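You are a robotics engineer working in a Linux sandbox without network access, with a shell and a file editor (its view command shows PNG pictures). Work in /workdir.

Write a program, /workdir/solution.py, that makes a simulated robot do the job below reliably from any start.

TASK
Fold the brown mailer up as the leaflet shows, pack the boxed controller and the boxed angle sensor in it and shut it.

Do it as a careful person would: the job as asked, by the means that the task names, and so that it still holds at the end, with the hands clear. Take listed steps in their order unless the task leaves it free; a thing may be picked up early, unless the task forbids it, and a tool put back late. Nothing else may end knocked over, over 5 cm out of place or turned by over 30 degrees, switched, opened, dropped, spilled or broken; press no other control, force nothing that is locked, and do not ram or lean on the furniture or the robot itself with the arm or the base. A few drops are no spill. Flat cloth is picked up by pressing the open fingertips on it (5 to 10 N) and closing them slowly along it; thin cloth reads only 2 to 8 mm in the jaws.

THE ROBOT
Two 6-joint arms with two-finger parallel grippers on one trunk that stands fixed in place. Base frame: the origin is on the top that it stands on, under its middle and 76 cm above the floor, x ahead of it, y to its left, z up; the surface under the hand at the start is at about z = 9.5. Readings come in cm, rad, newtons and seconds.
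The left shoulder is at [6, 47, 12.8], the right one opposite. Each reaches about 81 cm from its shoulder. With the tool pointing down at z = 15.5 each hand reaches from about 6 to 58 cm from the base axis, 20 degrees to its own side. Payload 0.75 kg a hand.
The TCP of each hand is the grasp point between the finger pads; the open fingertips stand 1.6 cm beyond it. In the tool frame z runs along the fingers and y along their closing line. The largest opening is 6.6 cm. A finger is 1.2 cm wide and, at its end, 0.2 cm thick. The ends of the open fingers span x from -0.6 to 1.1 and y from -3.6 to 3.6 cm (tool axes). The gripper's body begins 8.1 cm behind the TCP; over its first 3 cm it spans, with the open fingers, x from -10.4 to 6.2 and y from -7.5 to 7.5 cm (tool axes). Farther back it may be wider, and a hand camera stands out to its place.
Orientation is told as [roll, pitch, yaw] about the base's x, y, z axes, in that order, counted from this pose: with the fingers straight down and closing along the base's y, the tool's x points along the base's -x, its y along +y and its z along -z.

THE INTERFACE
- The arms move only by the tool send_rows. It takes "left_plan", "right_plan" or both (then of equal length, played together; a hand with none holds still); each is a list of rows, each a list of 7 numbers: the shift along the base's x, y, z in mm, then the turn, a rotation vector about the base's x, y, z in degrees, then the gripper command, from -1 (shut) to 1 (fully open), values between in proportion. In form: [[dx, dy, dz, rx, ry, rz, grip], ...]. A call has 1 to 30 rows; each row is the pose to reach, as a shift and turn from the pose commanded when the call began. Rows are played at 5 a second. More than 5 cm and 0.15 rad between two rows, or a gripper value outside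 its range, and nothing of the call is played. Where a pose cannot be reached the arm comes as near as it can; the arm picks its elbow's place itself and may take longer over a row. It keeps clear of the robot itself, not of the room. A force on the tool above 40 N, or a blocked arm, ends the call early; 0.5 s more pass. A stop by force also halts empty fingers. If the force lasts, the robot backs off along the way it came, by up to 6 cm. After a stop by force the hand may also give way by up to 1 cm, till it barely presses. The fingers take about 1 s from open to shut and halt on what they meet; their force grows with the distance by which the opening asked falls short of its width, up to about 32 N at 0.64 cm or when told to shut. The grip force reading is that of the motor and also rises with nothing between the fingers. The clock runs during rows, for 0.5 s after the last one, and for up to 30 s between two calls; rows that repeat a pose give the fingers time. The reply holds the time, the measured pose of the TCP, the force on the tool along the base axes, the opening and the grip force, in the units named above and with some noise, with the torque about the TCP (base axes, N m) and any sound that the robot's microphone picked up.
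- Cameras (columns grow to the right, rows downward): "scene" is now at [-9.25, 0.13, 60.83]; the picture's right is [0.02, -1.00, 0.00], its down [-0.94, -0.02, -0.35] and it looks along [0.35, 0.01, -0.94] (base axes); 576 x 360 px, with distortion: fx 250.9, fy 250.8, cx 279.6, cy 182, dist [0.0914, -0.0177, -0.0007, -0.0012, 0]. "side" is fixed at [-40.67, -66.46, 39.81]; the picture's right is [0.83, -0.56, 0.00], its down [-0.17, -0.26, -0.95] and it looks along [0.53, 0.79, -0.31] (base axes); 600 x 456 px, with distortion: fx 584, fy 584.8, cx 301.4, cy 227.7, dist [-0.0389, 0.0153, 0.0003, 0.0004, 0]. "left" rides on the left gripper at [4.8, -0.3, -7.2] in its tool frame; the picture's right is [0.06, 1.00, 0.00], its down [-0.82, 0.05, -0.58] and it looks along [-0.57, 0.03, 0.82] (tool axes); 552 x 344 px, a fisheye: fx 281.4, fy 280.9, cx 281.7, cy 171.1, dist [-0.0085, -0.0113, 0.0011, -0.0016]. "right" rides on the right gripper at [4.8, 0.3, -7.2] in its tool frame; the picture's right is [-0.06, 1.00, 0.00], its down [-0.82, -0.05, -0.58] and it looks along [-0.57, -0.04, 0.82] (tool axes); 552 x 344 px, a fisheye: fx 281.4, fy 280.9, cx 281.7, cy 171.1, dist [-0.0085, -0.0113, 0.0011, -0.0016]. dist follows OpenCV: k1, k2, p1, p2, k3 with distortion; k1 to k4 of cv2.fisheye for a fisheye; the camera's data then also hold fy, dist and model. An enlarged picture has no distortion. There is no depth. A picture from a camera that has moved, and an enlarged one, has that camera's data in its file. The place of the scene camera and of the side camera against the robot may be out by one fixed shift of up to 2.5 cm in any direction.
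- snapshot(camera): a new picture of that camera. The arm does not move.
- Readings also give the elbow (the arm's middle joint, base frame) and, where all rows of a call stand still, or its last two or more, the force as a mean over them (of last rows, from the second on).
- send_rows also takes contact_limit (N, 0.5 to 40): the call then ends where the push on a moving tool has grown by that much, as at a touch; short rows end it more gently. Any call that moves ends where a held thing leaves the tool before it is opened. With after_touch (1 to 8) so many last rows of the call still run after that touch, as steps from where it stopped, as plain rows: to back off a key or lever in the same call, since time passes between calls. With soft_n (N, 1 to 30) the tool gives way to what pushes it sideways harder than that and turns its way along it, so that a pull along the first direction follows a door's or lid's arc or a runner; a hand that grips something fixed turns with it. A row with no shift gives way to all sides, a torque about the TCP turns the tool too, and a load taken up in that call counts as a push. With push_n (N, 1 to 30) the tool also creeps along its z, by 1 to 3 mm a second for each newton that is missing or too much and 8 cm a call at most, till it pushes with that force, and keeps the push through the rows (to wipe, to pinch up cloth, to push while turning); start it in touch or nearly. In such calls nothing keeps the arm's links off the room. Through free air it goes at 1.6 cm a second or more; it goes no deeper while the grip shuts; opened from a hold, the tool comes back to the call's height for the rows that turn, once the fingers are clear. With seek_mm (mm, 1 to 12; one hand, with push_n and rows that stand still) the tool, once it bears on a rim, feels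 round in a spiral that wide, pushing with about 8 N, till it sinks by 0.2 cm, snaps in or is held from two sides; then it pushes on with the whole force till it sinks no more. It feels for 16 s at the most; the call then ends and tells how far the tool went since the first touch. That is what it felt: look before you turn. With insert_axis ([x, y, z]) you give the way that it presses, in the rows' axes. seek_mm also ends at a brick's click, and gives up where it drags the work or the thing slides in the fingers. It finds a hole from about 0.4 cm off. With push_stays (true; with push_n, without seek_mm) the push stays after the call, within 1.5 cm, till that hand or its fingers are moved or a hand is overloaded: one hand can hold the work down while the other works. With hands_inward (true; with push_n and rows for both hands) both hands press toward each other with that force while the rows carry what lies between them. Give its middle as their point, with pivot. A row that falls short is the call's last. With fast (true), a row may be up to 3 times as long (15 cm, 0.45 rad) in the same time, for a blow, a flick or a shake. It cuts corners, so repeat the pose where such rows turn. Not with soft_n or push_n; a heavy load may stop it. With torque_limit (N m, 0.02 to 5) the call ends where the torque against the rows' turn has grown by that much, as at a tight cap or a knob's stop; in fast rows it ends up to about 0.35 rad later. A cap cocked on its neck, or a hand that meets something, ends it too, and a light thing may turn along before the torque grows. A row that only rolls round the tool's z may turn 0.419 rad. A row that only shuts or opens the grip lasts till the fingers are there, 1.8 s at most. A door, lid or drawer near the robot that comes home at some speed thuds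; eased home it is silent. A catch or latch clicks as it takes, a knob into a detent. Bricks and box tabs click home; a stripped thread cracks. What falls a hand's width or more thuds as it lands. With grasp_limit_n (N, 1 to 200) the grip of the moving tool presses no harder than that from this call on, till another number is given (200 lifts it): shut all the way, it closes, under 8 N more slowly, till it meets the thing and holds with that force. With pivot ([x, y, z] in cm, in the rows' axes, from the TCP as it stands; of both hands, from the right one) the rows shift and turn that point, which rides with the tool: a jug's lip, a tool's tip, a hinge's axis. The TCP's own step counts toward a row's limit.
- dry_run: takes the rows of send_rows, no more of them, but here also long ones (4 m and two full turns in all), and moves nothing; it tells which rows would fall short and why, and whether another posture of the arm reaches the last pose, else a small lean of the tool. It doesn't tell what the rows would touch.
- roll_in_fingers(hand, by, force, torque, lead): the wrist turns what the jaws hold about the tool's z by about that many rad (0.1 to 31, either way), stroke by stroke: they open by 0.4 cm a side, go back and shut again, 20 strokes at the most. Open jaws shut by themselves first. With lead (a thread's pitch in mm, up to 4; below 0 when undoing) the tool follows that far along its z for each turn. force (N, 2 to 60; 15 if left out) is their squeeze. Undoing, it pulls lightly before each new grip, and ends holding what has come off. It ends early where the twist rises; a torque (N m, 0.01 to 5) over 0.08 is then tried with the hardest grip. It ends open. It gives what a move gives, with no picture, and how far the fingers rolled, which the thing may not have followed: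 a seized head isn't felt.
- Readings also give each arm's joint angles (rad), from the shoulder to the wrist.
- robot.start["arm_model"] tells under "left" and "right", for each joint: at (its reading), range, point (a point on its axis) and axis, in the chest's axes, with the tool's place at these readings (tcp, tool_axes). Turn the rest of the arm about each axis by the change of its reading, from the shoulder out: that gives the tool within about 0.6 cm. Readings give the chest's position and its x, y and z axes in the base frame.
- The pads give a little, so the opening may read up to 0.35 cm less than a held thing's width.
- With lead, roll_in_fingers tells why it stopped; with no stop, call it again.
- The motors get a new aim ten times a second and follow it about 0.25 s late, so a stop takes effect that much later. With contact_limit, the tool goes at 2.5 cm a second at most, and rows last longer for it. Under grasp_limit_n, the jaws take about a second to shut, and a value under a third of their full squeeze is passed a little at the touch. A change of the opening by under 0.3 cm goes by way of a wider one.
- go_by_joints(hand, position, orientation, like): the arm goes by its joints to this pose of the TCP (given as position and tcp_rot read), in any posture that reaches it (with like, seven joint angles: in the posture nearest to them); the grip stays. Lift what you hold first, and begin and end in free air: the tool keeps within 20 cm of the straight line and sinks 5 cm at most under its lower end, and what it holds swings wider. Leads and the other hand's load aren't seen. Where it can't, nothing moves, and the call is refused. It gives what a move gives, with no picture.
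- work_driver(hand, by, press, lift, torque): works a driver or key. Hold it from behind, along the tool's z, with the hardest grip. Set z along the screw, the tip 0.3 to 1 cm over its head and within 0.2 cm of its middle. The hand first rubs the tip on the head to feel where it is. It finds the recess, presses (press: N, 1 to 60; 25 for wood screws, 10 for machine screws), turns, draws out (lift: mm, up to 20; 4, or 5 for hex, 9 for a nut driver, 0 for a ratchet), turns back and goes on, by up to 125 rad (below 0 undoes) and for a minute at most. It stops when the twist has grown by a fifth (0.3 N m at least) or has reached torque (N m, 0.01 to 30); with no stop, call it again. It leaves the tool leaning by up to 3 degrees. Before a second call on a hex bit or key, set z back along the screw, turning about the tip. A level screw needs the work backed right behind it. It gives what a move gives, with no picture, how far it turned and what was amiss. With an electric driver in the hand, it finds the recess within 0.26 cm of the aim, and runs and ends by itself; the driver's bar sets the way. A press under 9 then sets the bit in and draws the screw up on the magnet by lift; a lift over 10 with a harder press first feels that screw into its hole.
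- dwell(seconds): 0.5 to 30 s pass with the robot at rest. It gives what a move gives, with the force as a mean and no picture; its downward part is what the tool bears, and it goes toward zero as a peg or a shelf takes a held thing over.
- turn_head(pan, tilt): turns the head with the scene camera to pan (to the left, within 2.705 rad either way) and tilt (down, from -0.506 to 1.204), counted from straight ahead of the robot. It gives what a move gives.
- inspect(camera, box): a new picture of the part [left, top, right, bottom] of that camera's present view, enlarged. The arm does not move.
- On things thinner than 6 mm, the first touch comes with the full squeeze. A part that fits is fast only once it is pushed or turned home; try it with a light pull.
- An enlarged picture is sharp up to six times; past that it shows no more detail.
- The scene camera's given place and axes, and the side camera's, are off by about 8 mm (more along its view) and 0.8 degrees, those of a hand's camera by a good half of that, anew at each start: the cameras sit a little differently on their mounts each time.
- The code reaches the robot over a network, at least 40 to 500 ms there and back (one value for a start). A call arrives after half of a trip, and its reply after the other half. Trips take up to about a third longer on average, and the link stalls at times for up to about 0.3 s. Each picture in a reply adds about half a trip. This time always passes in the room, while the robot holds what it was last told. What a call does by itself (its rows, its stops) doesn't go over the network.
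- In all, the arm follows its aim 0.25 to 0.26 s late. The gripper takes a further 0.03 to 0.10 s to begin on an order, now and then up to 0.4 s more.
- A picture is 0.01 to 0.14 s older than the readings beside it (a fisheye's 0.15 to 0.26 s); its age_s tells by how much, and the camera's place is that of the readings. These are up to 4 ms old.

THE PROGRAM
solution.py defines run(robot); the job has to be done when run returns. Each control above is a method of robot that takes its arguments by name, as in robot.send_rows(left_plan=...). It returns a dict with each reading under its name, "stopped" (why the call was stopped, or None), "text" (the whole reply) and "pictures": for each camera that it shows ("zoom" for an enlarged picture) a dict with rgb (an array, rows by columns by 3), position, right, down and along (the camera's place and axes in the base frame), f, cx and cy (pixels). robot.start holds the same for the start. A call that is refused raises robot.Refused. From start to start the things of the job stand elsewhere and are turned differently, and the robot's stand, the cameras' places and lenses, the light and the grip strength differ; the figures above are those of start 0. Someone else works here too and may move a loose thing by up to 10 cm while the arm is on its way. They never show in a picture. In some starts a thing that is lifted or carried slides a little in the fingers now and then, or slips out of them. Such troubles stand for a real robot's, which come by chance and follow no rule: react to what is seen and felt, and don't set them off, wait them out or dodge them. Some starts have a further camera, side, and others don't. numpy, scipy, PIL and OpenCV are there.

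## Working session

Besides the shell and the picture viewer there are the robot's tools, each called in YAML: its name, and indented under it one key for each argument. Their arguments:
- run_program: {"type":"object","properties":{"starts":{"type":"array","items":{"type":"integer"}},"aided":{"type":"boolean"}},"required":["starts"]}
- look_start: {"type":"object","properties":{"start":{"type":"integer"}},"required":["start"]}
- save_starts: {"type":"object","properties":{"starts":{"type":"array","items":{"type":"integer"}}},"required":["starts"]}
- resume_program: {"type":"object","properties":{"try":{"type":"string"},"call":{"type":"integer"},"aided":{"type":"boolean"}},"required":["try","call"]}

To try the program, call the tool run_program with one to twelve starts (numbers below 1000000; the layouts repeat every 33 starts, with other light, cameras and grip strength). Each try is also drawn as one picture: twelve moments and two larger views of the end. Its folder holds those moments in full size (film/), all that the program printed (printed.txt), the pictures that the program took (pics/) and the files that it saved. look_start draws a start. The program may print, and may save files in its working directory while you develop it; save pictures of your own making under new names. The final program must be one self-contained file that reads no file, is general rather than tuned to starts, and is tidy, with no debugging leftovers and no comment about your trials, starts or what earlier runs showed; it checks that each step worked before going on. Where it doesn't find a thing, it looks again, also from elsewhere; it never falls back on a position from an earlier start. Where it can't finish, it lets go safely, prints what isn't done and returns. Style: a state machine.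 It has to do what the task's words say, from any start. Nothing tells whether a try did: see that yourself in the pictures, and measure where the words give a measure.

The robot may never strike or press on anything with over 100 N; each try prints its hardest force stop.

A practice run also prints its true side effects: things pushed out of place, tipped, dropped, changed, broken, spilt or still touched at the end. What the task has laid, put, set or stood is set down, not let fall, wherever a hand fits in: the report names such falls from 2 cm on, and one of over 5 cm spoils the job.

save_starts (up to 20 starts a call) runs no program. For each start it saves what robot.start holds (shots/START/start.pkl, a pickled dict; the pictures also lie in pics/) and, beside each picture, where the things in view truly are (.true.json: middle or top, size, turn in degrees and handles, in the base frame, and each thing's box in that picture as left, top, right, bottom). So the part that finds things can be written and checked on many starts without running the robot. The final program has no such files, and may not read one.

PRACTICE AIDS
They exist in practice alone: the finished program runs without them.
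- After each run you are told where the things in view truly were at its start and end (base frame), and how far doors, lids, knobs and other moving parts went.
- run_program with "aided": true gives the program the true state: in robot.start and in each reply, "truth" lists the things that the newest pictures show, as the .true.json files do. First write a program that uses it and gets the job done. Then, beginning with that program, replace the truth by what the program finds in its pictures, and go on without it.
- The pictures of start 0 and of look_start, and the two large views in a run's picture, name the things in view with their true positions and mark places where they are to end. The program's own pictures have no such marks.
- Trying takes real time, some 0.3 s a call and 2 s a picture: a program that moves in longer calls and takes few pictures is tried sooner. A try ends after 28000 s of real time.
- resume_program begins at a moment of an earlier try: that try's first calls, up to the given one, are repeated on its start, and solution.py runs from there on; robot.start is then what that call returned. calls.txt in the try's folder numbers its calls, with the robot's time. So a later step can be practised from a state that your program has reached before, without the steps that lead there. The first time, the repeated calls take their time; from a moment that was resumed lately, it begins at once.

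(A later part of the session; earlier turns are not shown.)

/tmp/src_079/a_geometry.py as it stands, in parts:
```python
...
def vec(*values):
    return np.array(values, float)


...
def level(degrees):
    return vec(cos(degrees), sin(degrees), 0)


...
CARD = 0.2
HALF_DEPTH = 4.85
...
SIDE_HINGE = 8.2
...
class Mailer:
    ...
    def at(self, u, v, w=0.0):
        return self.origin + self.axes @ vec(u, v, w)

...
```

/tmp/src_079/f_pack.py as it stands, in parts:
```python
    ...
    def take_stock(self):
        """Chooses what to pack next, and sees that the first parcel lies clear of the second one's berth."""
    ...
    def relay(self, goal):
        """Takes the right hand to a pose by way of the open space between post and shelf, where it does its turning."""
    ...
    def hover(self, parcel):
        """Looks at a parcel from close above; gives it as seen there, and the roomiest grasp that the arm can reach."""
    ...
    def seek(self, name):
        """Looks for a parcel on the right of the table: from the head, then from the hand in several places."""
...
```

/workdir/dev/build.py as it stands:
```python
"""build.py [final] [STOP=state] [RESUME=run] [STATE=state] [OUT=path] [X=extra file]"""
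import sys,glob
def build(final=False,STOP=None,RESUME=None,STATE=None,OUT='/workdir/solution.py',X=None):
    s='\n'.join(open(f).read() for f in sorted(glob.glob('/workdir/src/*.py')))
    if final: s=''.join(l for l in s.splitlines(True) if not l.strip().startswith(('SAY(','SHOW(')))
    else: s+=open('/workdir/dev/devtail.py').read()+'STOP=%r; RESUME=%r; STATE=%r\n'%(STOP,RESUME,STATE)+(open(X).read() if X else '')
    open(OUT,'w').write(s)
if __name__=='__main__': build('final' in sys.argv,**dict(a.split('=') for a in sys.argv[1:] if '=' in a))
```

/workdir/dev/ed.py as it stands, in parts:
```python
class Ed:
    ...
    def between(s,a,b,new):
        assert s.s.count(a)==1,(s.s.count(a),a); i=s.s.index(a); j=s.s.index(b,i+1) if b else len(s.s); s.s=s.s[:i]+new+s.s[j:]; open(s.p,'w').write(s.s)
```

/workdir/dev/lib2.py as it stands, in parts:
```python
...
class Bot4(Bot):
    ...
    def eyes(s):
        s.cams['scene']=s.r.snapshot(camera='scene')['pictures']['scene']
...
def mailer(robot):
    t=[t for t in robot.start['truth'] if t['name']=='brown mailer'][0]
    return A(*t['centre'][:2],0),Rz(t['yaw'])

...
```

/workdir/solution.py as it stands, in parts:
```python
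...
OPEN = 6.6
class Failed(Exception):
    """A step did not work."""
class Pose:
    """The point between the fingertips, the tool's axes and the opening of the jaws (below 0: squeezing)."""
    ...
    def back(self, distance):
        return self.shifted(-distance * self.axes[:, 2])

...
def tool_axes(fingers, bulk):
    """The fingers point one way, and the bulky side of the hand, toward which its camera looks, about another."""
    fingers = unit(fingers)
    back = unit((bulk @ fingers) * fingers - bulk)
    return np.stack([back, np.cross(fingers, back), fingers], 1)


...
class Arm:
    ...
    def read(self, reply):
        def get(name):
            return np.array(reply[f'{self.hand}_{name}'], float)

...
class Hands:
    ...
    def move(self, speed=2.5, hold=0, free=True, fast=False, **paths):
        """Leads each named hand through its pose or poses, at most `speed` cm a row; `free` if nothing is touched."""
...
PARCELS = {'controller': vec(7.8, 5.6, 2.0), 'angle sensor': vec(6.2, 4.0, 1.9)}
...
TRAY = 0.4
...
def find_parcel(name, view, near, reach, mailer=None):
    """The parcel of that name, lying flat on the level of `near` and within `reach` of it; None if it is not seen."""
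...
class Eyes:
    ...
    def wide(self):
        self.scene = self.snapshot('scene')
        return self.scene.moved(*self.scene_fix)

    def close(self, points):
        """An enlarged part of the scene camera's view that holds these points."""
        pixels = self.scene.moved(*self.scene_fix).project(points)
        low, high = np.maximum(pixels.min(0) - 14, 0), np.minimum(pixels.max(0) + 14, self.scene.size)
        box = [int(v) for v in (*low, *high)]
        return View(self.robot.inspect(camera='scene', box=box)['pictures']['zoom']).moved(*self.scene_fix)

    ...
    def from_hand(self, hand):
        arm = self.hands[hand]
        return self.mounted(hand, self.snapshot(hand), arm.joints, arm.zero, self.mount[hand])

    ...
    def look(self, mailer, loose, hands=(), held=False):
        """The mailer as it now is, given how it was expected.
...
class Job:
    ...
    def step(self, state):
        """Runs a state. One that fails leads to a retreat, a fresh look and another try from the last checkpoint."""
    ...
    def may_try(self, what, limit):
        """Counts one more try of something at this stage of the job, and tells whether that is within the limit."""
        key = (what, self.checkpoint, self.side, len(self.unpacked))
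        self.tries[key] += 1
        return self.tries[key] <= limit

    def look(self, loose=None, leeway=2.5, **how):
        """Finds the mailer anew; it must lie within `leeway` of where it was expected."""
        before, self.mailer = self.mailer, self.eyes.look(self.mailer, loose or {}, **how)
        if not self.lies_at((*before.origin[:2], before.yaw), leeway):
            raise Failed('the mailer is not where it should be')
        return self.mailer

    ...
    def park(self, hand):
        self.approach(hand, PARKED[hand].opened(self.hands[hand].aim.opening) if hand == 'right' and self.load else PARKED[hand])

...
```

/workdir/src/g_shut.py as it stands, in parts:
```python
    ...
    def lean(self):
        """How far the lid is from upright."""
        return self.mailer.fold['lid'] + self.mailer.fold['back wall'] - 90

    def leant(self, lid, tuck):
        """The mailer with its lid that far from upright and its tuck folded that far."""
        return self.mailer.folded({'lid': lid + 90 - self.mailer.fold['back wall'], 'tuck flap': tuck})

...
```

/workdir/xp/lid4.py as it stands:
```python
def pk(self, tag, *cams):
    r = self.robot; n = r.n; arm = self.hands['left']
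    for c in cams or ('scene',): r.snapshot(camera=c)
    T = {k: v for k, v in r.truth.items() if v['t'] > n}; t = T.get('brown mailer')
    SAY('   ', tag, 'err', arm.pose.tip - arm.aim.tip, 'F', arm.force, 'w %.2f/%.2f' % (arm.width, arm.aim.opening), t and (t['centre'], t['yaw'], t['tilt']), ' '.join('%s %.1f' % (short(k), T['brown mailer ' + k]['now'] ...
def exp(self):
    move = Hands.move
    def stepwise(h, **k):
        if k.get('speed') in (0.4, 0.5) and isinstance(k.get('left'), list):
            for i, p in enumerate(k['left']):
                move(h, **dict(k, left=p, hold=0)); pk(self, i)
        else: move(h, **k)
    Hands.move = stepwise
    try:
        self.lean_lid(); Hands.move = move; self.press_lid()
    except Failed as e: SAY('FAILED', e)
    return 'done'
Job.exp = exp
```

resume_program:
  try: "079_start37"
  call: 339
  aided: true

```text
start 37: the program ran to its end; ended at 791 s after 40 calls; force stops 0; side effects: none; picture: runs/086_start37/film.png
truly, at the start (base frame, cm): brown mailer middle [11.7, 15.1, 0.1], turned -122.0 degrees; boxed controller middle [11.9, -23.2, 1.4], turned -137.0 degrees; brown mailer inside top [12.1, 14.9, 0.3], turned -122.0 degrees; boxed angle sensor middle [5.9, -16.8, 1.4], turned -137.0 degrees; red crocodile clip middle [40.9, -7.8, 20.3], turned -85.0 degrees; red battery lead middle [34.3, -5.0, 12.0]; lead battery middle [44.3, -8.1, 14.9], turned -85.0 degrees; red motor switch middle [28.8, -21.0, 11.8], turned to 12.0 degrees (shut -12.0, open 12.0); black battery lead middle [40.1, -22.7, 13.5]; black switch box middle [28.8, -21.0, 10.5], turned -90.0 degrees; mailer leaflet middle [49.2, 30.5, 13.3], turned -91.0 degrees; grey usb plug middle [47.6, -19.5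, 11.7], turned 75.0 degrees; loose-ended white wire middle [40.4, -27.4, 12.0]; yellow lamp wire middle [49.4, -21.8, 13.5]; brown mailer left lid wing middle [30.2, 14.8, 0.1], turned to 0.0 degrees (shut 90.0, open 0.0); thin red wire middle [42.2, -27.9, 11.8]
truly, at the end (base frame, cm): brown mailer middle [14.9, 17.6, 0.1], turned 168.0 degrees; boxed controller middle [11.8, 17.4, 1.3], turned 78.0 degrees; brown mailer inside top [14.8, 17.2, 0.3], turned 168.0 degrees; boxed angle sensor middle [17.9, 15.8, 1.2], turned 79.0 degrees; red motor switch middle [28.8, -21.0, 11.8], turned to 12.0 degrees (shut -12.0, open 12.0); black switch box middle [28.8, -21.0, 10.5], turned -90.0 degrees; brown mailer lid middle [14.9, 17.5, 6.2], turned to 91.5 degrees (shut 90.0, open 0.0); brown mailer front wall middle [15.9, 22.5, 3.2], turned to 87.5 degrees (shut 90.0, open 0.0); brown mailer tuck flap middle [15.9, 22.1, 3.1], turned to 88.0 degrees (shut 90.0, open 0.0); brown mailer left wall top middle [22.6, 15.9, 6.4], turned to 90.5 degrees (shut 90.0, open 0.0); grey spares tray middle [9.0, -20.1, 0.5], turned -137.0 degrees; brown mailer right wall top middle [7.1, 19.3, 6.4], turned to 90.7 degrees (shut 90.0, open 0.0); brown mailer left front ear middle [23.2, 18.7, 3.2], turned to 89.4 degrees (shut 90.0, open 0.0); red battery lead middle [34.3, -5.0, 12.0]; brown mailer left lid wing middle [21.8, 15.9, 3.9], turned to 92.0 degrees (shut 90.0, open 0.0); brown mailer right front ear middle [7.7, 22.1, 3.2], turned to 89.4 degrees (shut 90.0, open 0.0)
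truly, parts that move: red motor switch turns from -12 (shut) to 12 (open) degrees: 12 at the start, 12 to 12 on the way, 12 at the end; brown mailer left lid wing turns from 90 (shut) to 0 (open) degrees: 0 at the start, 0 to 92.1 on the way, 92 at the end; brown mailer tuck flap turns from 90 (shut) to 0 (open) degrees: 47.9 at the start, 47.9 to 119.5 on the way, 88 at the end; brown mailer lid turns from 90 (shut) to 0 (open) degrees: 1.3 at the start, 1.3 to 91.6 on the way, 91.5 at the end; brown mailer right lid wing turns from 90 (shut) to 0 (open) degrees: 91.7 at the start, 91.7 to 91.7 on the way, 91.7 at the end; brown mailer left wall top turns from 90 (shut) to 0 (open) degrees: 90.9 at the start, 90.5 to 90.9 on the way, 90.5 at the end; brown mailer right wall top turns from 90 (shut) to 0 (open) degrees: 91.2 at the start, 90.7 to 91.2 on the way, 90.7 at the end; brown mailer front wall turns from 90 (shut) to 0 (open) degrees: 88.1 at the start, 87.5 to 88.1 on the way, 87.5 at the end
```

```bash
cd /workdir && cut -c1-170 runs/086_start37/log.txt | tail -n +12; python3 dev/build.py RESUME=079_start35@349 STATE=exp X=xp/lid4.py
```

```text
762 #357     1 err [ 0.17 -0.19  0.33] F [0.4 1.6 4.3] w 4.41/4.34 ([14.8, 16.5, 0.1], 168.0, 0) L 51.1 TF 119.4 FW 88.0 BW 91.2 LLWi 92.1 RLWi 91.7
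763 #359     2 err [ 0.14 -0.24  0.4 ] F [0.3 0.4 5.3] w 4.50/4.52 ([14.8, 16.5, 0.1], 168.0, 0) L 55.5 TF 116.0 FW 88.0 BW 91.2 LLWi 92.1 RLWi 91.7
765 #361     3 err [ 0.15 -0.35  0.62] F [-1.   2.6  2.4] w 4.44/4.70 ([14.8, 16.7, 0.1], 168.0, 0) L 58.3 TF 117.3 FW 88.0 BW 91.2 LLWi 92.1 RLWi 91.7
766 #363     4 err [ 0.14 -0.3   0.63] F [-1.5  3.2  2.1] w 4.92/4.90 ([14.8, 16.6, 0.1], 168.0, 0) L 64.7 TF 106.1 FW 88.0 BW 91.2 LLWi 92.1 RLWi 91.7
766 #363   entered l tip [14.89 18.67  7.85] err [ 0.14 -0.3   0.63] rot [-0.43 -0.42  0.71] F [-1.5  3.2  2.1] w 4.92
766 #363   entered r tip [13.01 11.71  5.16] err [-0.22  0.12  0.06] rot [ 0.45 -0.48  0.18] F [-0.2 -1.8  0.9] w 0.0
772 #367   shut l tip [15.22 20.6   6.47] err [-0.02 -0.18  0.43] rot [-0.33 -0.45  0.54] F [-0.7 -2.1  4.6] w 6.58
774 #368   shut l tip [15.22 20.7   6.19] err [ 0.03 -0.21  0.45] rot [-0.33 -0.44  0.53] F [-0.2 -1.3  4.2] w 6.58
775 #369   shut l tip [15.22 20.65  6.13] err [ 0.07 -0.38  0.68] rot [-0.66 -0.61  0.51] F [-0.8  0.7 17.9] w 6.56
787 #377   look 304 0.92 at [14.47 17.7   0.1 ] yaw 167.8 err [-0.43  0.1   0.  ] -0.2 tilt 0 FW 87/88 BW 91/91 L 91/92 TF 88/88 LFE 90 LBE 90 LOW 90/90 LWT 90/90 LIW 90/
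795 #379 END done cpu 86
```

resume_program:
  try: "079_start35"
  call: 349
  aided: true

```text
start 35: the program ran to its end; ended at 788 s after 38 calls; force stops 0; side effects: none; picture: runs/087_start35/film.png
truly, at the start (base frame, cm): brown mailer middle [6.2, 17.6, 0.1], turned -96.0 degrees; boxed controller middle [10.2, -19.0, 1.4], turned -100.0 degrees; brown mailer inside top [6.6, 17.6, 0.3], turned -96.0 degrees; boxed angle sensor middle [1.6, -17.6, 1.4], turned -100.0 degrees; red battery lead middle [34.3, -5.0, 12.0]; red crocodile clip middle [40.9, -7.8, 20.3], turned -85.0 degrees; lead battery middle [44.3, -8.1, 14.9], turned -85.0 degrees; brown mailer right lid wing middle [21.0, 6.4, 0.1], turned to 0.0 degrees (shut 90.0, open 0.0); red motor switch middle [28.8, -21.0, 11.8], turned to 12.0 degrees (shut -12.0, open 12.0); black switch box middle [28.8, -21.0, 10.5], turned -90.0 degrees; brown mailer tuck flap middle [29.5, 15.1, 0.1], turned to -0.0 degrees (shut 90.0, open 0.0); grey usb cable middle [49.0, -1.1, 4.1]; black battery lead middle [40.1, -22.7, 13.5]; brown mailer lid middle [22.0, 15.9, 0.1], turned to -0.0 degrees (shut 90.0, open 0.0); brown mailer right back ear middle [13.0, 6.8, 0.1], turned to 0.0 degrees (shut 90.0, open 0.0); grey usb plug middle [47.6, -19.5, 11.7], turned 75.0 degrees
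truly, at the end (base frame, cm): brown mailer middle [12.9, 15.3, 0.1], turned 167.0 degrees; boxed controller middle [9.8, 15.5, 1.3], turned -98.0 degrees; brown mailer inside top [12.8, 15.0, 0.3], turned 167.0 degrees; boxed angle sensor middle [16.0, 14.6, 1.2], turned 77.0 degrees; red motor switch middle [28.8, -21.0, 11.8], turned to 12.0 degrees (shut -12.0, open 12.0); black switch box middle [28.8, -21.0, 10.5], turned -90.0 degrees; grey spares tray middle [6.1, -18.3, 0.5], turned -100.0 degrees; brown mailer front wall middle [14.0, 20.3, 3.2], turned to 86.3 degrees (shut 90.0, open 0.0); brown mailer tuck flap middle [13.9, 19.9, 3.1], turned to 87.7 degrees (shut 90.0, open 0.0); brown mailer lid middle [12.9, 15.3, 6.2], turned to 91.8 degrees (shut 90.0, open 0.0); red battery lead middle [34.3, -5.0, 12.0]; brown mailer left wall top middle [20.7, 13.6, 6.4], turned to 86.0 degrees (shut 90.0, open 0.0); brown mailer left front ear middle [21.3, 16.5, 3.2], turned to 89.4 degrees (shut 90.0, open 0.0); brown mailer right wall top middle [5.1, 17.1, 6.4], turned to 91.3 degrees (shut 90.0, open 0.0); red supply lead middle [30.0, -35.0, 10.1]; brown mailer left lid wing middle [19.8, 13.6, 3.9], turned to 91.8 degrees (shut 90.0, open 0.0)
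truly, parts that move: brown mailer right lid wing turns from 90 (shut) to 0 (open) degrees: 0 at the start, -1.1 to 172 on the way, 93.5 at the end; red motor switch turns from -12 (shut) to 12 (open) degrees: 12 at the start, 12 to 12 on the way, 12 at the end; brown mailer tuck flap turns from 90 (shut) to 0 (open) degrees: -0 at the start, -2.7 to 121.1 on the way, 87.7 at the end; brown mailer lid turns from 90 (shut) to 0 (open) degrees: -0 at the start, -2 to 91.8 on the way, 91.8 at the end; brown mailer right back ear turns from 90 (shut) to 0 (open) degrees: 0 at the start, -45.8 to 164.3 on the way, 89.4 at the end; brown mailer right wall top turns from 90 (shut) to 0 (open) degrees: -0 at the start, -1.5 to 98.2 on the way, 91.3 at the end; brown mailer right inner wall turns from 90 (shut) to 0 (open) degrees: -0 at the start, -1.6 to 109.2 on the way, 88 at the end; brown mailer right outer wall turns from 90 (shut) to 0 (open) degrees: -0 at the start, -6 to 90.4 on the way, 89.6 at the end
```

```bash
cd /workdir && cut -c1-170 runs/087_start35/log.txt | tail -n +4
```

```text
737 #352   look 177 0.94 at [12.74 13.23  0.1 ] yaw 166.6 err [ 0.14 -0.37  0.  ] -0.4 tilt 0 FW 87/88 BW 88 TF 45/44 LFE 91 LBE 91 LOW 93 LWT 90/86 LIW 90 LLWi 95/92 RFE
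751 #358   backed l tip [12.94 14.03 12.83] err [ 0.04  0.14 -0.09] rot [0.12 0.08 0.29] F [ 0.5 -1.4  3.7] w 3.97
751 #358   backed r tip [11.72  8.77  5.06] err [ 0.05  0.01 -0.04] rot [-0.24  0.28  0.13] F [-1.  -6.4  0.6] w 0.01
752 #360     0 err [ 0.08 -0.03 -0.21] F [ 0.5 -2.3  3.5] w 3.97/3.89 ([12.8, 14.0, 0.1], 167.0, 0) L 35.8 TF 110.4 BW 91.2 LLWi 91.8 RLWi 93.6
755 #362     1 err [ 0.17 -0.05 -0.17] F [ 1.5 -2.7  0.5] w 3.75/3.92 ([12.9, 14.2, 0.1], 167.0, 0) L 37.8 TF 121.0 FW 87.8 BW 91.2 LLWi 91.8 RLWi 93.5
755 #363   look 102 0.94 at [12.98 13.85  0.1 ] yaw 166.9 err [ 0.08 -0.35  0.  ] -0.1 tilt 0 FW 87/88 BW 91/91 L 40/38 TF 110/121 LFE 91 LBE 91/89 LOW 93/90 LWT 90/86 LI
755 #363   lag [-0.17  0.05  0.17]
757 #365     0 err [ 0.21  0.05 -0.16] F [ 0.2 -4.5  2.5] w 4.27/4.00 ([12.8, 14.5, 0.1], 167.0, 0) L 44.8 TF 120.2 FW 87.8 BW 91.2 LLWi 91.8 RLWi 93.5
759 #367     1 err [ 0.16 -0.04 -0.34] F [0.9 0.1 5.2] w 4.15/4.34 ([12.8, 14.4, 0.1], 167.0, 0) L 52.6 TF 120.5 FW 87.8 BW 91.2 LLWi 91.8 RLWi 93.5
761 #369     2 err [ 0.11 -0.15 -0.29] F [ 0.8 -1.3  5.1] w 4.39/4.52 ([12.8, 14.3, 0.1], 167.0, 0) L 58.3 TF 118.6 FW 87.8 BW 91.2 LLWi 91.8 RLWi 93.5
762 #371     3 err [ 0.05 -0.19 -0.1 ] F [-1.   4.   3.1] w 4.99/4.70 ([12.8, 14.4, 0.1], 167.0, 0) L 60.2 TF 109.8 FW 87.8 BW 91.2 LLWi 91.8 RLWi 93.5
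764 #373     4 err [ 0.04 -0.2  -0.05] F [-1.1  3.5  3.4] w 4.93/4.90 ([12.8, 14.5, 0.1], 167.0, 0) L 66.0 TF 108.7 FW 87.8 BW 91.2 LLWi 91.8 RLWi 93.5
764 #373   entered l tip [13.4  16.07  7.69] err [ 0.04 -0.2  -0.05] rot [-0.31  0.08  0.18] F [-1.1  3.5  3.4] w 4.93
764 #373   entered r tip [11.77  9.14  5.2 ] err [0.1  0.38 0.1 ] rot [0.29 0.13 0.13] F [ 0.1 -1.9  1. ] w 0.01
770 #377   shut l tip [13.77 17.89  6.17] err [-0.17 -0.29  0.13] rot [-0.29  0.11  0.02] F [-2.2  1.6 16. ] w 6.53
782 #385   look 293 0.89 at [13.03 15.02  0.1 ] yaw 167.4 err [ 0.13 -0.28 -0.  ] 0.4 tilt 0 FW 86 BW 91/91 L 91/92 TF 88 LFE 91/89 LBE 91/89 LOW 90/90 LWT 90/86 LIW 90/9
790 #387 END done cpu 74
```

```bash
cd /workdir && python3 - <<'EOF'
import sys; sys.path.insert(0,'dev')
from ed import Ed
e=Ed('src/g_shut.py')
e("((36, 101), (43, 108))","((36, 98), (42, 103))")
e("self.leant(43, 108)","self.leant(42, 105)")
e("((48, 114), (54, 114), (60, 112), (66, 104), (72, 95))","((48, 112), (54, 113), (60, 111), (66, 103), (72, 95))")
EOF
sed -n '/def astride/,$p' src/g_shut.py; cat src/b_vision.py
```

```text
    def astride(self, lid, tuck, gap=0.0):
        """The hand astride the tuck's crease: one fingertip on the tuck, the other on the lid or `gap` behind it."""
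        mailer, tilt = self.leant(lid, tuck), np.interp(lid, (0, 40, 60, 72), (-14, 15, 14, 10))
        front = mailer.on('tuck flap', 0, TUCK_HINGE + np.interp(lid, (57, 72), (3.5, 2.2)), -0.1)
        normal = mailer.frames()['lid'][0][:, 2]
        span = (mailer.on('lid', 0, LID_HINGE, -0.1) - front) @ normal / (mailer.along(0, cos(tilt), sin(tilt)) @ normal)
        return self.spanning(front, tilt, min(OPEN, span + gap))

    def bearing(self, lid, reach, tilt):
        """The open hand with its rear fingertip on the lid, `reach` from the hinge."""
        tip = self.leant(lid, 0).on('lid', 0, LID_HINGE + reach, -0.1)
        return self.spanning(tip - OPEN * self.mailer.along(0, cos(tilt), sin(tilt)), tilt, OPEN)

    def lean_lid(self):
        """The left hand leans the lid over and leads the tuck in behind the front wall; the right one backs the mailer."""
        def backstop():
            return Pose(self.mailer.at(0, HALF_DEPTH - 0.25, 5), tool_axes(slant(92, 41), X), SHUT)

        arm = self.hands['left']
        if self.lean() > 65:
            return 'press_lid'
        if self.lean() < 20 and not self.lies_at(SHUTTING, 3):
            return 'hold_tuck'
        first = self.mailer.fold['tuck flap'] - 20
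        self.approach('left', self.astride(self.lean(), first, 3))
        self.look()
        rest, start = self.lean(), self.astride(self.lean(), first, 3)
        self.hands.move(left=[start.shifted(2 * Z), start])
        steps = [(rest, tuck, gap) for tuck, gap in zip(np.linspace(first, 88, 6), np.linspace(3, 1.5, 6))]
        steps += [(max(rest, lid), tuck, gap) for lid, tuck, gap in ((rest + 8, 90, 0.3), (20, 92, 0.1), (30, 94, 0))]
        self.hands.move(speed=0.6, free=False, left=[self.astride(*step) for step in steps])
        self.approach('right', backstop().back(4))
        self.hands.move(right=[backstop().back(4), backstop().back(1.5)])
        self.hands.move(speed=0.5, free=False, right=backstop())
        self.mailer = self.mailer.folded({'back wall': 91})
        SHOW('backed')
        self.hands.move(speed=0.4, free=False, hold=1, left=[self.astride(*step) for step in ((36, 98), (42, 103))])
        self.mailer = self.leant(42, 105)
        self.mailer = self.look({'lid': 7, 'tuck flap': 7}).folded({'back wall': 91})
        lag = np.clip(arm.aim.tip - arm.pose.tip, -0.5, 0.5)
        SAY('  lag', lag)
        steps = ((48, 112), (54, 113), (60, 111), (66, 103), (72, 95))
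        self.hands.move(speed=0.4, free=False, hold=1, left=[self.astride(*step).shifted(lag) for step in steps])
        SHOW('entered')
        self.hands.move(right=backstop().back(6))
        self.hands.move(speed=0.3, free=False, left=[self.bearing(*step).shifted(lag) for step in ((77, 5.3, 6), (81, 5.5, 2))])
        return 'press_lid'

    def press_lid(self):
        """Presses the lid flat, and looks across it from low down to see that it stays so."""
        arm, flat = self.hands['left'], self.bearing(92, 5.8, 0)
        if arm.aim.tip[2] > 20:
            self.come_to(self.bearing(min(self.lean(), 80), 5.8, 0).back(3))
        self.hands.move(speed=0.5, free=False, left=self.bearing(84, 5.7, 0))
        for depth in (0.2, 0.5, 0.8, 1.1):
            self.hands.move(speed=0.5, free=False, hold=1, left=self.pressing('left', flat, depth))
            SHOW('shut', 'left')
            if arm.force[2] > 11:
                break
        self.hands.move(speed=1, free=False, left=[flat, flat.back(6)])
        self.park('left')
        self.approach('right', LOOKOUT)
        self.hands.move(hold=1, right=LOOKOUT)
        self.mailer = self.mailer.folded({'back wall': 91, 'lid': 91, 'tuck flap': 88})
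        self.look({'lid': 10, 'tuck flap': 10}, hands=['right'])
        self.park('right')
        if self.lean() < 86.5:
            raise Failed('the lid does not stay shut')
        return 'done'
# ---------------------------------------------------------------- pictures

DARK = np.log(85)


class View:
    """A picture with its camera's lens and place."""

    def __init__(self, picture):
        self.position = np.array(picture['position'], float)
        self.axes = Rotation.from_matrix(np.array([picture[k] for k in ('right', 'down', 'along')], float).T).as_matrix()
        self.focal = vec(picture['f'], picture.get('fy', picture['f']))
        self.centre = vec(picture['cx'], picture['cy'])
        self.fisheye = picture.get('model') == 'fisheye'
        self.dist = np.array(picture.get('dist', np.zeros(5)), float)
        self.rgb = np.asarray(picture['rgb'])
        self.size = vec(*self.rgb.shape[1::-1])
        self.logs = np.log(cv2.GaussianBlur(self.rgb.astype(np.float32), (0, 0), 0.6) + 10)
        red, _, blue = np.moveaxis(self.logs, 2, 0)
        self.layers = np.dstack([red - blue, blue, red])
        self.cast = np.clip(np.median((self.logs - blue[..., None])[red > DARK - 0.5], 0), -0.15, (0.3, 0.15, 0))

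    def project(self, points):
        local = (points - self.position) @ self.axes
        k = self.dist
        if self.fisheye:
            radius = np.hypot(local[..., 0], local[..., 1]) + 1e-9
            angle = np.minimum(np.arctan2(radius, local[..., 2]), 1.4)
            flat = local[..., :2] * (angle * np.polyval([*k[::-1], 1], angle ** 2) / radius)[..., None]
        else:
            flat = local[..., :2] / np.maximum(local[..., 2:], 1e-3)
            x, y = flat[..., 0], flat[..., 1]
            r2 = np.minimum(x * x + y * y, 3)
            scale = np.polyval([k[4], k[1], k[0], 1], r2)
            flat = np.stack([x * scale + 2 * k[2] * x * y + k[3] * (r2 + 2 * x * x),
                             y * scale + 2 * k[3] * x * y + k[2] * (r2 + 2 * y * y)], -1)
        return flat * self.focal + self.centre

    def inside(self, pixels, margin=2):
        return ((pixels > margin) & (pixels < self.size - 1 - margin)).all(-1)

    def sample(self, pixels):
        """Warmth (log red over blue), log blue and log red at a grid of pixels."""
        return cv2.remap(self.layers, pixels.astype(np.float32), None, cv2.INTER_LINEAR, borderMode=cv2.BORDER_REPLICATE)

    def moved(self, shift, rotation_vector, about=None):
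        other = copy.copy(self)
        about = self.position if about is None else about
        rotation = turn(rotation_vector)
        other.position, other.axes = about + shift + rotation @ (self.position - about), rotation @ self.axes
        return other


def make_edges(spacing=0.35):
    """Points along the rim of each panel, with the rim's direction, its outward normal and whether it is a crease."""
    rows = []
    for index, (name, (parent, pivot, axis, outline)) in enumerate(PANELS.items()):
        corners = np.array(outline, float)
        hinges = [(vec(*p), vec(*a), np.array(o) @ vec(*a)) for n, (up, p, a, o) in PANELS.items() if up == name]
        for a, b in zip(corners, np.roll(corners, -1, 0)):
            tangent = unit(b - a)
            normal = vec(tangent[1], -tangent[0])
            normal *= np.sign(normal @ (a - corners.mean(0)))
            if parent and abs(tangent @ axis) > 0.999 and abs((a - pivot) @ normal) < 1e-6:
                continue
            count = max(1, round(np.linalg.norm(b - a) / spacing))
            for t in (np.arange(count) + 0.5) / count:
                p = a + t * (b - a)
                crease = any(abs(tangent @ d) > 0.999 and abs((p - q) @ normal) < 1e-6 and span.min() < p @ d < span.max()
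                             for q, d, span in hinges)
                if name != 'front wall' or abs(p[0]) > 1.3:
                    rows.append((index, *p, 0, *tangent, 0, *normal, 0, crease))
    rows = np.array(rows)
    return rows[:, 0].astype(int), rows[:, 1:4], rows[:, 4:7], rows[:, 7:10], rows[:, 10] > 0


def make_bounds():
    """For each panel, the lines that bound it, as rows (a, b, c) with a u + b v + c < 0 inside."""
    bounds = []
    for _, _, _, outline in PANELS.values():
        corners = np.array(outline, float)
        normals = unit(np.roll(corners, -1, 0) - corners) @ [[0, -1], [1, 0]]
        normals *= np.sign(((corners - corners.mean(0)) * normals).sum(1))[:, None]
        bounds.append(np.c_[normals, -(normals * corners).sum(1)])
    return bounds


EDGE_PANEL, EDGE_POINT, EDGE_TANGENT, EDGE_NORMAL, EDGE_CREASE = make_edges()
BOUNDS = make_bounds()


def stacked_frames(mailer):
    frames = mailer.frames()
    return np.array([frames[n][0] for n in NAMES]), np.array([frames[n][1] for n in NAMES])


def apply(axes, vectors):
    return np.einsum('nij,nj->ni', axes, vectors)


def first_hit(frames, eye, points):
    """How far along each line from the eye (0) through a point (1) the first card lies; infinite if none does."""
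    nearest = np.full(len(points), np.inf)
    for axes, origin, bounds in zip(*frames, BOUNDS):
        start, ray = (eye - origin) @ axes, (points - eye) @ axes
        t = -start[2] / np.where(abs(ray[:, 2]) < 1e-9, 1e-9, ray[:, 2])
        hit = ((start[:2] + t[:, None] * ray[:, :2]) @ bounds[:, :2].T + bounds[:, 2]).max(1) < 0.02
        nearest = np.where(hit & (t > 0) & (t < nearest), t, nearest)
    return nearest


class Outline:
    """The mailer's edges that a view should show, and where the picture has them."""

    def __init__(self, mailer, view, reach):
        frames = stacked_frames(mailer)
        axes = frames[0][EDGE_PANEL]
        points = apply(axes, EDGE_POINT) + frames[1][EDGE_PANEL]
        tangent, normal = apply(axes, EDGE_TANGENT), apply(axes, EDGE_NORMAL)
        distance = np.linalg.norm(points - view.position, axis=1)
        ray = (points - view.position) / distance[:, None]
        across = unit(np.cross(ray, tangent))
        across *= np.where((across * normal).sum(1) < 0, -1, 1)[:, None]
        seen = (1 - first_hit(frames, view.position, points)) * distance < 0.3
        seen &= view.inside(view.project(points)) & (abs((ray * tangent).sum(1)) < 0.9)
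        clear = np.ones(len(points), bool)
        for gap in (0.12, 0.3, 0.55):
            clear &= np.isinf(first_hit(frames, view.position, points + gap * across))
        keep = seen & clear
        self.panel = EDGE_PANEL[keep]
        face = np.sign((axes[:, :, 2] * across).sum(1))[:, None]
        self.local = (EDGE_POINT + face * CARD / 2 * Z)[keep]
        points = self.points(frames)
        pixels = view.project(points)
        step = (view.project(points + 0.05 * across[keep]) - pixels) / 0.05
        self.normal = unit(view.project(points + 0.05 * tangent[keep]) - pixels) @ [[0, -1], [1, 0]]
        self.normal *= np.sign((self.normal * step).sum(1))[:, None]
        self.scale = (self.normal * step).sum(1)
        self.target, self.weight, self.plain = pixels, np.zeros(len(pixels)), np.zeros(len(pixels))
        if len(pixels):
            self.search(view, pixels, reach)

    def points(self, frames):
        return apply(frames[0][self.panel], self.local) + frames[1][self.panel]

    def search(self, view, pixels, reach):
        """Finds the step from warm card to a paler, greyer ground along each edge's normal."""
        pitch = np.maximum(0.6, 0.06 * self.scale)
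        count = int(np.ceil((reach * self.scale / pitch).max())) + 6
        steps = np.arange(-count, count + 1)
        grid = pixels[:, None] + (pitch[:, None] * steps)[..., None] * self.normal[:, None]
        warmth, blue, red = np.moveaxis(view.sample(grid), 2, 0)

        def mean(values, first, last):
            return sum(np.roll(values, -k, 1) for k in range(first, last + 1)) / (last - first + 1)

        offset = pitch[:, None] * steps / self.scale[:, None]
        score = np.minimum(mean(warmth, -5, -2) - mean(warmth, 2, 5), 0.45)
        score *= (mean(blue, 2, 5) > mean(blue, -5, -2) - 0.15) & (abs(steps) < count - 5) & view.inside(grid, 4)
        slope = np.roll(blue - warmth, -1, 1) - np.roll(blue - warmth, 1, 1)
        merit = (score > 0.22) * (score + 0.4 * np.clip(slope, 0, 0.6)) * np.maximum(0, 1 - 0.5 * (offset / reach) ** 2)
        rows, best = np.arange(len(pixels))[:, None], merit.argmax(1)[:, None]
        around = np.clip(best + np.arange(-2, 5), 0, 2 * count)
        rise = np.roll(np.exp(blue), -1, 1) - np.roll(np.exp(blue), 1, 1)
        pull = np.maximum(rise[rows, around], 1) ** 2
        found = (steps[around] * pull).sum(1) / pull.sum(1)
        self.target = pixels + (pitch * found)[:, None] * self.normal
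        self.weight = (merit[rows, best][:, 0] > 0.15) * 1.0
        self.plain = np.maximum(self.weight, np.minimum(red[:, count - 5], red[:, count + 5]) > DARK)

    def misfit(self, frames, view):
        """How far (cm) each edge lies from where the picture has it."""
        return ((view.project(self.points(frames)) - self.target) * self.normal).sum(1) / self.scale


def fit(build, spread, reaches=(1.6, 1.0, 0.6, 0.4, 0.3, 0.3)):
    """Finds the changes x, expected within `spread`, for which the mailer and the views of build(x) agree best.

    Gives x, its covariance, the number of edge points that agree and their share of those in plain view."""
    spread = np.array(spread, float)
    x = np.zeros(len(spread))
    for reach in reaches:
        mailer, views = build(x)
        outlines = [Outline(mailer, view, reach) for view in views]

        def misfit(x):
            mailer, views = build(x)
            frames = stacked_frames(mailer)
            return np.concatenate([o.misfit(frames, v) for o, v in zip(outlines, views)])

        error = misfit(x)
        slopes = np.array([(misfit(x + 0.01 * d) - error) / 0.01 for d in np.eye(len(x))]).T
        found = np.concatenate([o.weight for o in outlines])
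        step = np.zeros(len(x))
        for width in (1.0, 0.5, 0.35, 0.25):
            weight = found / (1 + ((error + slopes @ step) / (width * reach)) ** 2) ** 2 / 0.15 ** 2
            normal = (slopes.T * weight) @ slopes + np.diag(spread ** -2)
            step = -np.linalg.solve(normal, (slopes.T * weight) @ error + x / spread ** 2)
        x = x + step
    agree = int((found * (abs(error + slopes @ step) < 0.12)).sum())
    return x, np.linalg.inv(normal), agree, agree / max(1, sum(o.plain.sum() for o in outlines))


def merit(mailer, views):
    """The number of edge points that the views bear out, less the number that they plainly lack."""
    frames, outlines = stacked_frames(mailer), [Outline(mailer, view, 0.4) for view in views]
    return sum((2 * o.weight * (abs(o.misfit(frames, view)) < 0.3) - o.plain).sum() for o, view in zip(outlines, views))


def scan(mailer, views, name):
    """The mailer with one crease at the angle that the views favour, if they clearly favour another one."""
    step = 2.5 if any(parent == name for parent, *_ in PANELS.values()) else 6
    trials = [mailer.folded({name: angle}) for angle in np.arange(-30 if 'ear' in name else 0, 100, step)]
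    merits = [merit(trial, views) for trial in trials]
    return trials[np.argmax(merits)] if max(merits) > merit(mailer, views) + 18 else mailer


def search(mailer, view, shift, swing):
    """The mailer, moved by up to `shift` and turned by up to `swing` to where its outline best encloses the card in view."""
    warmth, _, red = np.moveaxis(view.layers, 2, 0)
    warmth = warmth - np.median(warmth[red > DARK])
    card = np.where((warmth > 0.25) & (warmth < 1.1), 1, np.where(red > DARK, -1, 0)).astype(np.float32)
    card = cv2.GaussianBlur(card, (0, 0), 1.5)
    frames, outline = stacked_frames(mailer), ~EDGE_CREASE & (np.arange(len(EDGE_CREASE)) % 4 == 0)
    inner, outer = ((apply(frames[0][EDGE_PANEL], EDGE_POINT + gap * EDGE_NORMAL) + frames[1][EDGE_PANEL])[outline]
                    for gap in (-1.0, 1.3))
    outer = outer[np.isinf(first_hit(frames, view.position, outer))]
    points, signs = np.r_[inner, outer], np.r_[np.ones(len(inner)), np.full(len(outer), -0.7)] / len(inner)
    steps = np.arange(-shift, shift + 0.1, 1.0)
    shifts = np.array([(x, y, 0) for x in steps for y in steps])
    best = (-np.inf,)
    for angle in np.arange(-swing, swing + 0.1, 5):
        pixels = view.project((points - mailer.origin) @ turn(angle * Z).T + mailer.origin + shifts[:, None])
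        scores = cv2.remap(card, pixels.astype(np.float32), None, cv2.INTER_LINEAR) @ signs
        best = max(best, (scores.max() - 1e-4 * abs(angle), angle, scores.argmax()))
    found = Mailer(mailer.origin + shifts[best[2]], mailer.yaw + best[1])
    return found.folded(mailer.fold)


def finger_outline():
    """Points and directions along the silhouette of the open fingertips, in the tool's axes."""
    lines = (((1.45, 4.6, -1), (0.92, 3.45, 1.64)), ((0.92, 3.3, 1.64), (-0.08, 3.3, 1.65)), ((-0.08, 3.3, 1.65), (-0.54, 3.3, -1)))
    rows = [(vec(1, s, 1) * (vec(*a) + t * (vec(*b) - a)), s * vec(1, s, 1) * unit(vec(*b) - a))
            for s in (1, -1) for a, b in lines for t in np.linspace(0.15, 0.85, 9)]
    return np.array([r[0] for r in rows]), np.array([r[1] for r in rows])


def mount_shift(view, tcp, axes):
    """How far (tool axes) a hand's camera sits from its given place, told from its own fingers; None if unclear."""
    local, tangent = finger_outline()
    shift = np.zeros(3)

    def pixels(shift):
        return view.project(tcp + (local - shift) @ axes.T)

    for reach in (36, 24, 12, 6, 4):
        here = pixels(shift)
        normal = unit(pixels(shift - 0.05 * tangent) - here) @ [[0, 1], [-1, 0]]
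        normal *= np.sign(normal[12, 0] * (view.centre[0] - here[12, 0]))
        steps = np.arange(-reach - 4, reach + 5)
        red = view.sample(here[:, None] + steps[:, None] * normal[:, None])[..., 2]
        rise = sum(np.roll(red, -k, 1) - np.roll(red, k, 1) for k in (1, 2, 3)) / 3
        merit = np.minimum(rise, 0.8) * (np.roll(red, 3, 1) < DARK + 0.2) * (abs(steps) <= reach) * (1 - 0.4 * (steps / reach) ** 2)
        rows, around = np.arange(len(here))[:, None], np.clip(merit.argmax(1)[:, None] + np.arange(-3, 4), 0, len(steps) - 1)
        pull = np.maximum((np.roll(np.exp(red), -1, 1) - np.roll(np.exp(red), 1, 1))[rows, around], 1) ** 2
        offset, clear = (steps[around] * pull).sum(1) / pull.sum(1), merit.max(1) > 0.3

        def misfit(shift):
            return np.r_[clear * (((pixels(shift) - here) * normal).sum(1) - offset), shift / 0.4]

        shift = least_squares(misfit, shift, loss='cauchy', f_scale=reach / 4).x
    return shift if (clear & (abs(misfit(shift)[:-3]) < 2)).mean() > 0.75 else None


def table_edge(view):
    """The x of the table's near edge: the line along y at which the picture steps most to a brighter grey."""
    x, y = np.meshgrid(np.arange(-20, -2, 0.1), np.r_[-34:-8:0.5, 8:34:0.5])
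    warmth, _, red = np.moveaxis(view.sample(view.project(np.stack([x, y, 0 * x], -1))), 2, 0)
    rise = abs(red[:, 8:] - red[:, :-8]) * (abs(warmth[:, 8:] - warmth[:, :-8]) < 0.15)
    return float(x[0, 4 + np.median(rise, 0).argmax()])
```

```bash
cd /workdir && for d in runs/073_start* runs/071_start*; do echo $d $(grep -B8 -m1 "STATE hold_tuck" $d/log.txt | grep "parcel" | awk '{print $4, $NF}' | tr '\n' ' '); done; grep -A14 "held thing left" runs/073_start21/log.txt | grep -A14 -B3 "right hand" | cut -c1-200 | head -40
```

```text
runs/073_start10 controller 0.82 angle 0.91
runs/073_start17 controller 0.74 angle 0.88
runs/073_start18 controller 0.75 angle 0.9
runs/073_start20 controller 0.75 angle 0.89
runs/073_start21 controller 0.83 angle 0.91
runs/073_start22 controller 0.8 angle 0.91
runs/073_start23 controller 0.74 angle 0.91
runs/073_start24 controller 0.78 angle 0.92
runs/073_start25 controller 0.74 angle 0.88
runs/073_start27 controller 0.73 angle 0.9
runs/073_start28 controller 0.82 angle 0.92
runs/073_start9 controller 0.74 angle 0.88
runs/071_start0 controller 0.75 angle 0.9
runs/071_start10 controller 0.82 angle 0.91
runs/071_start12 controller 0.72 angle 0.89
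runs/071_start13 controller 0.79 angle 0.91
runs/071_start14 controller 0.74 angle 0.89
runs/071_start15 controller 0.76 angle 0.88
runs/071_start16 controller 0.8 angle 0.9
runs/071_start17
runs/071_start19 controller 0.83 angle 0.89
runs/071_start26 controller 0.81 angle 0.89
runs/071_start7 controller 0.76 angle 0.88
runs/071_start9 controller 0.77 angle 0.9
510 #238 STATE pick
510 #239   parcel controller [ 15.85 -23.34   2.4 ] -154.0 0.57
--
528 #248 TEXT ['stopped in row 6 (right hand): the held thing left the tool; the commanded pose is now the measured one']
528 #248 FAILED pick the move was stopped: stopped in row 6 (right hand): the held thing left the tool; the commanded pose is now the measured one
528 #248 STATE recover
540 #258   look 220 0.98 at [12.55 11.98  0.1 ] yaw 20.3 err [-0.25  0.38  0.  ] 0.3 tilt 0 FW 87 BW 84/84 LFE 90 LBE 90 LOW 89 LWT 90 LIW 90 RFE 90 RBE 90/89 ROW 90/90 RWT 90/88 RIW 90
540 #258 STATE turn_to_pack
540 #258 STATE take_stock
540 #258 STATE pick
540 #259   parcel controller [ 15.24 -23.7    2.4 ] -158.0 0.57
540 #259   room [ 2.48  0.49  0.48 -0.94 -0.96 -1.96 -4.12 -3.72 -5.64 -4.93]
550 #263   parcel controller [ 15.36 -24.03   2.4 ] -157.0 0.53
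550 #264   dry every row is in reach
554 #266   down r tip [ 14.11 -24.57   1.39] err [-0.05 -0.03 -0.06] rot [ 0.09 -0.11 -0.15] F [0.6 0.6 2.4] w 6.58
555 #267   gripped r tip [ 14.09 -24.6    1.32] err [-0.07 -0.06 -0.13] rot [ 0.04 -0.01 -0.15] F [-0.6 -1.   7.8] w 5.43
557 #268 STATE place
566 #272   look 193 0.98 at [12.55 11.99  0.1 ] yaw 20.3 err [-0.25  0.39  0.  ] 0.3 tilt 0 FW 87/87 BW 84/84 LFE 90 LBE 90 LOW 89 LWT 90/85 LIW 90/94 RFE 90/89 RBE 90/89 ROW 90/90 RWT 90/88 RIW 90/91
566 #273   load 0.69 [-0.1  0.  -0. ] [0. 0. 0.]
```

```bash
cd /workdir && python3 - <<'EOF'
import sys; sys.path.insert(0,'dev')
from ed import Ed
e=Ed('src/g_shut.py')
e("        mailer, tilt = self.leant(lid, tuck), np.interp(", "        mailer, tilt = self.leant(max(lid, self.lean()), tuck), np.interp(")
e("        steps += [(max(rest, lid), tuck, gap) for lid, tuck, gap in ((rest + 8, 90, 0.3), (20, 92, 0.1), (30, 94, 0))]\n",
  "        steps += [step for step in ((5, 90, 0.3), (20, 92, 0.1)) if step[0] > rest] + [(30, 94)]\n")
e("if self.lean() > 65:","if self.lean() > 55:")
e=Ed('src/f_pack.py')
e.between("    def take_stock(self):","    def relay(self", '''    def take_stock(self):
        """Sees that what was packed lies inside, and that the first parcel is clear of the second one's berth."""
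        if len(self.unpacked) == len(PARCELS):
            return 'pick'
        self.park('right')
        self.look()
        packed = {name: self.find_inside(name) for name in PARCELS if name not in self.unpacked}
        self.unpacked = [name for name in PARCELS if name not in packed or (not packed[name] and self.find_outside(name))]
        if not self.unpacked:
            return 'hold_tuck'
        first = packed.get('controller')
        in_the_way = first and ((first.corners - self.mailer.origin) @ self.mailer.axes[:, 0]).min() < -0.5
        return 'make_room' if in_the_way and self.may_try('spread', 2) else 'pick'

    def find_inside(self, name):
        view = self.eyes.close(np.array([self.mailer.at(u, v) for u in (-9, 9) for v in (-6, 6)]))
        parcel = find_parcel(name, view, self.mailer.at(0, 0, CARD / 2), 5, self.mailer)
        return parcel if parcel and self.mailer.encloses(parcel.top) else None

    def find_outside(self, name):
        """A parcel as the head sees it on the table: on the right, or else beside the mailer."""
        view = self.eyes.wide()
        parcel = find_parcel(name, view, vec(6, -16, TRAY), 19) or find_parcel(name, view, vec(10, 10, 0), 13, self.mailer)
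        return parcel if parcel and not self.mailer.encloses(parcel.top) else None

''')
e.between("    def seek(self, name):","        self.hands.move(hold=1, right=[grip.back(9)", '''    def seek(self, name):
        """Looks for a parcel from the hand, in several places over the right of the table."""
        for x, y, bulk in ((14, -14, 150), (14, -26, 180), (12, -22, 0), (13, -8, 60)):
            self.relay(Pose(vec(x, y, 14), tool_axes(-Z, level(bulk)), OPEN))
            parcel = find_parcel(name, self.eyes.from_hand('right'), vec(x, y, TRAY) + 8 * level(bulk), 14)
            if parcel:
                return parcel
        raise Failed(f'the boxed {name} is not to be found')

    def pick(self):
        name, arm = self.unpacked[0], self.hands['right']
        parcel = self.find_outside(name)
        if not parcel and self.find_inside(name):
            self.unpacked.remove(name)
            return 'take_stock'
        seen, grip = self.hover(parcel or self.seek(name))
''')
e=Ed('src/a_geometry.py')
e("    def frames(self):",'''    def encloses(self, point):
        u, v, _ = (point - self.origin) @ self.axes
        return abs(u) < SIDE_HINGE and abs(v) < HALF_DEPTH

    def frames(self):''')
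EOF
grep -h "parcel" runs/07[139]_start*/log.txt | awk '{print $NF}' | sort -n | head -8 | tr '\n' ' '; python3 dev/build.py; python3 -c "import ast;ast.parse(open('solution.py').read())"
```

```text
0.35 0.4 0.43 0.43 0.47 0.48 0.48 0.49 
```

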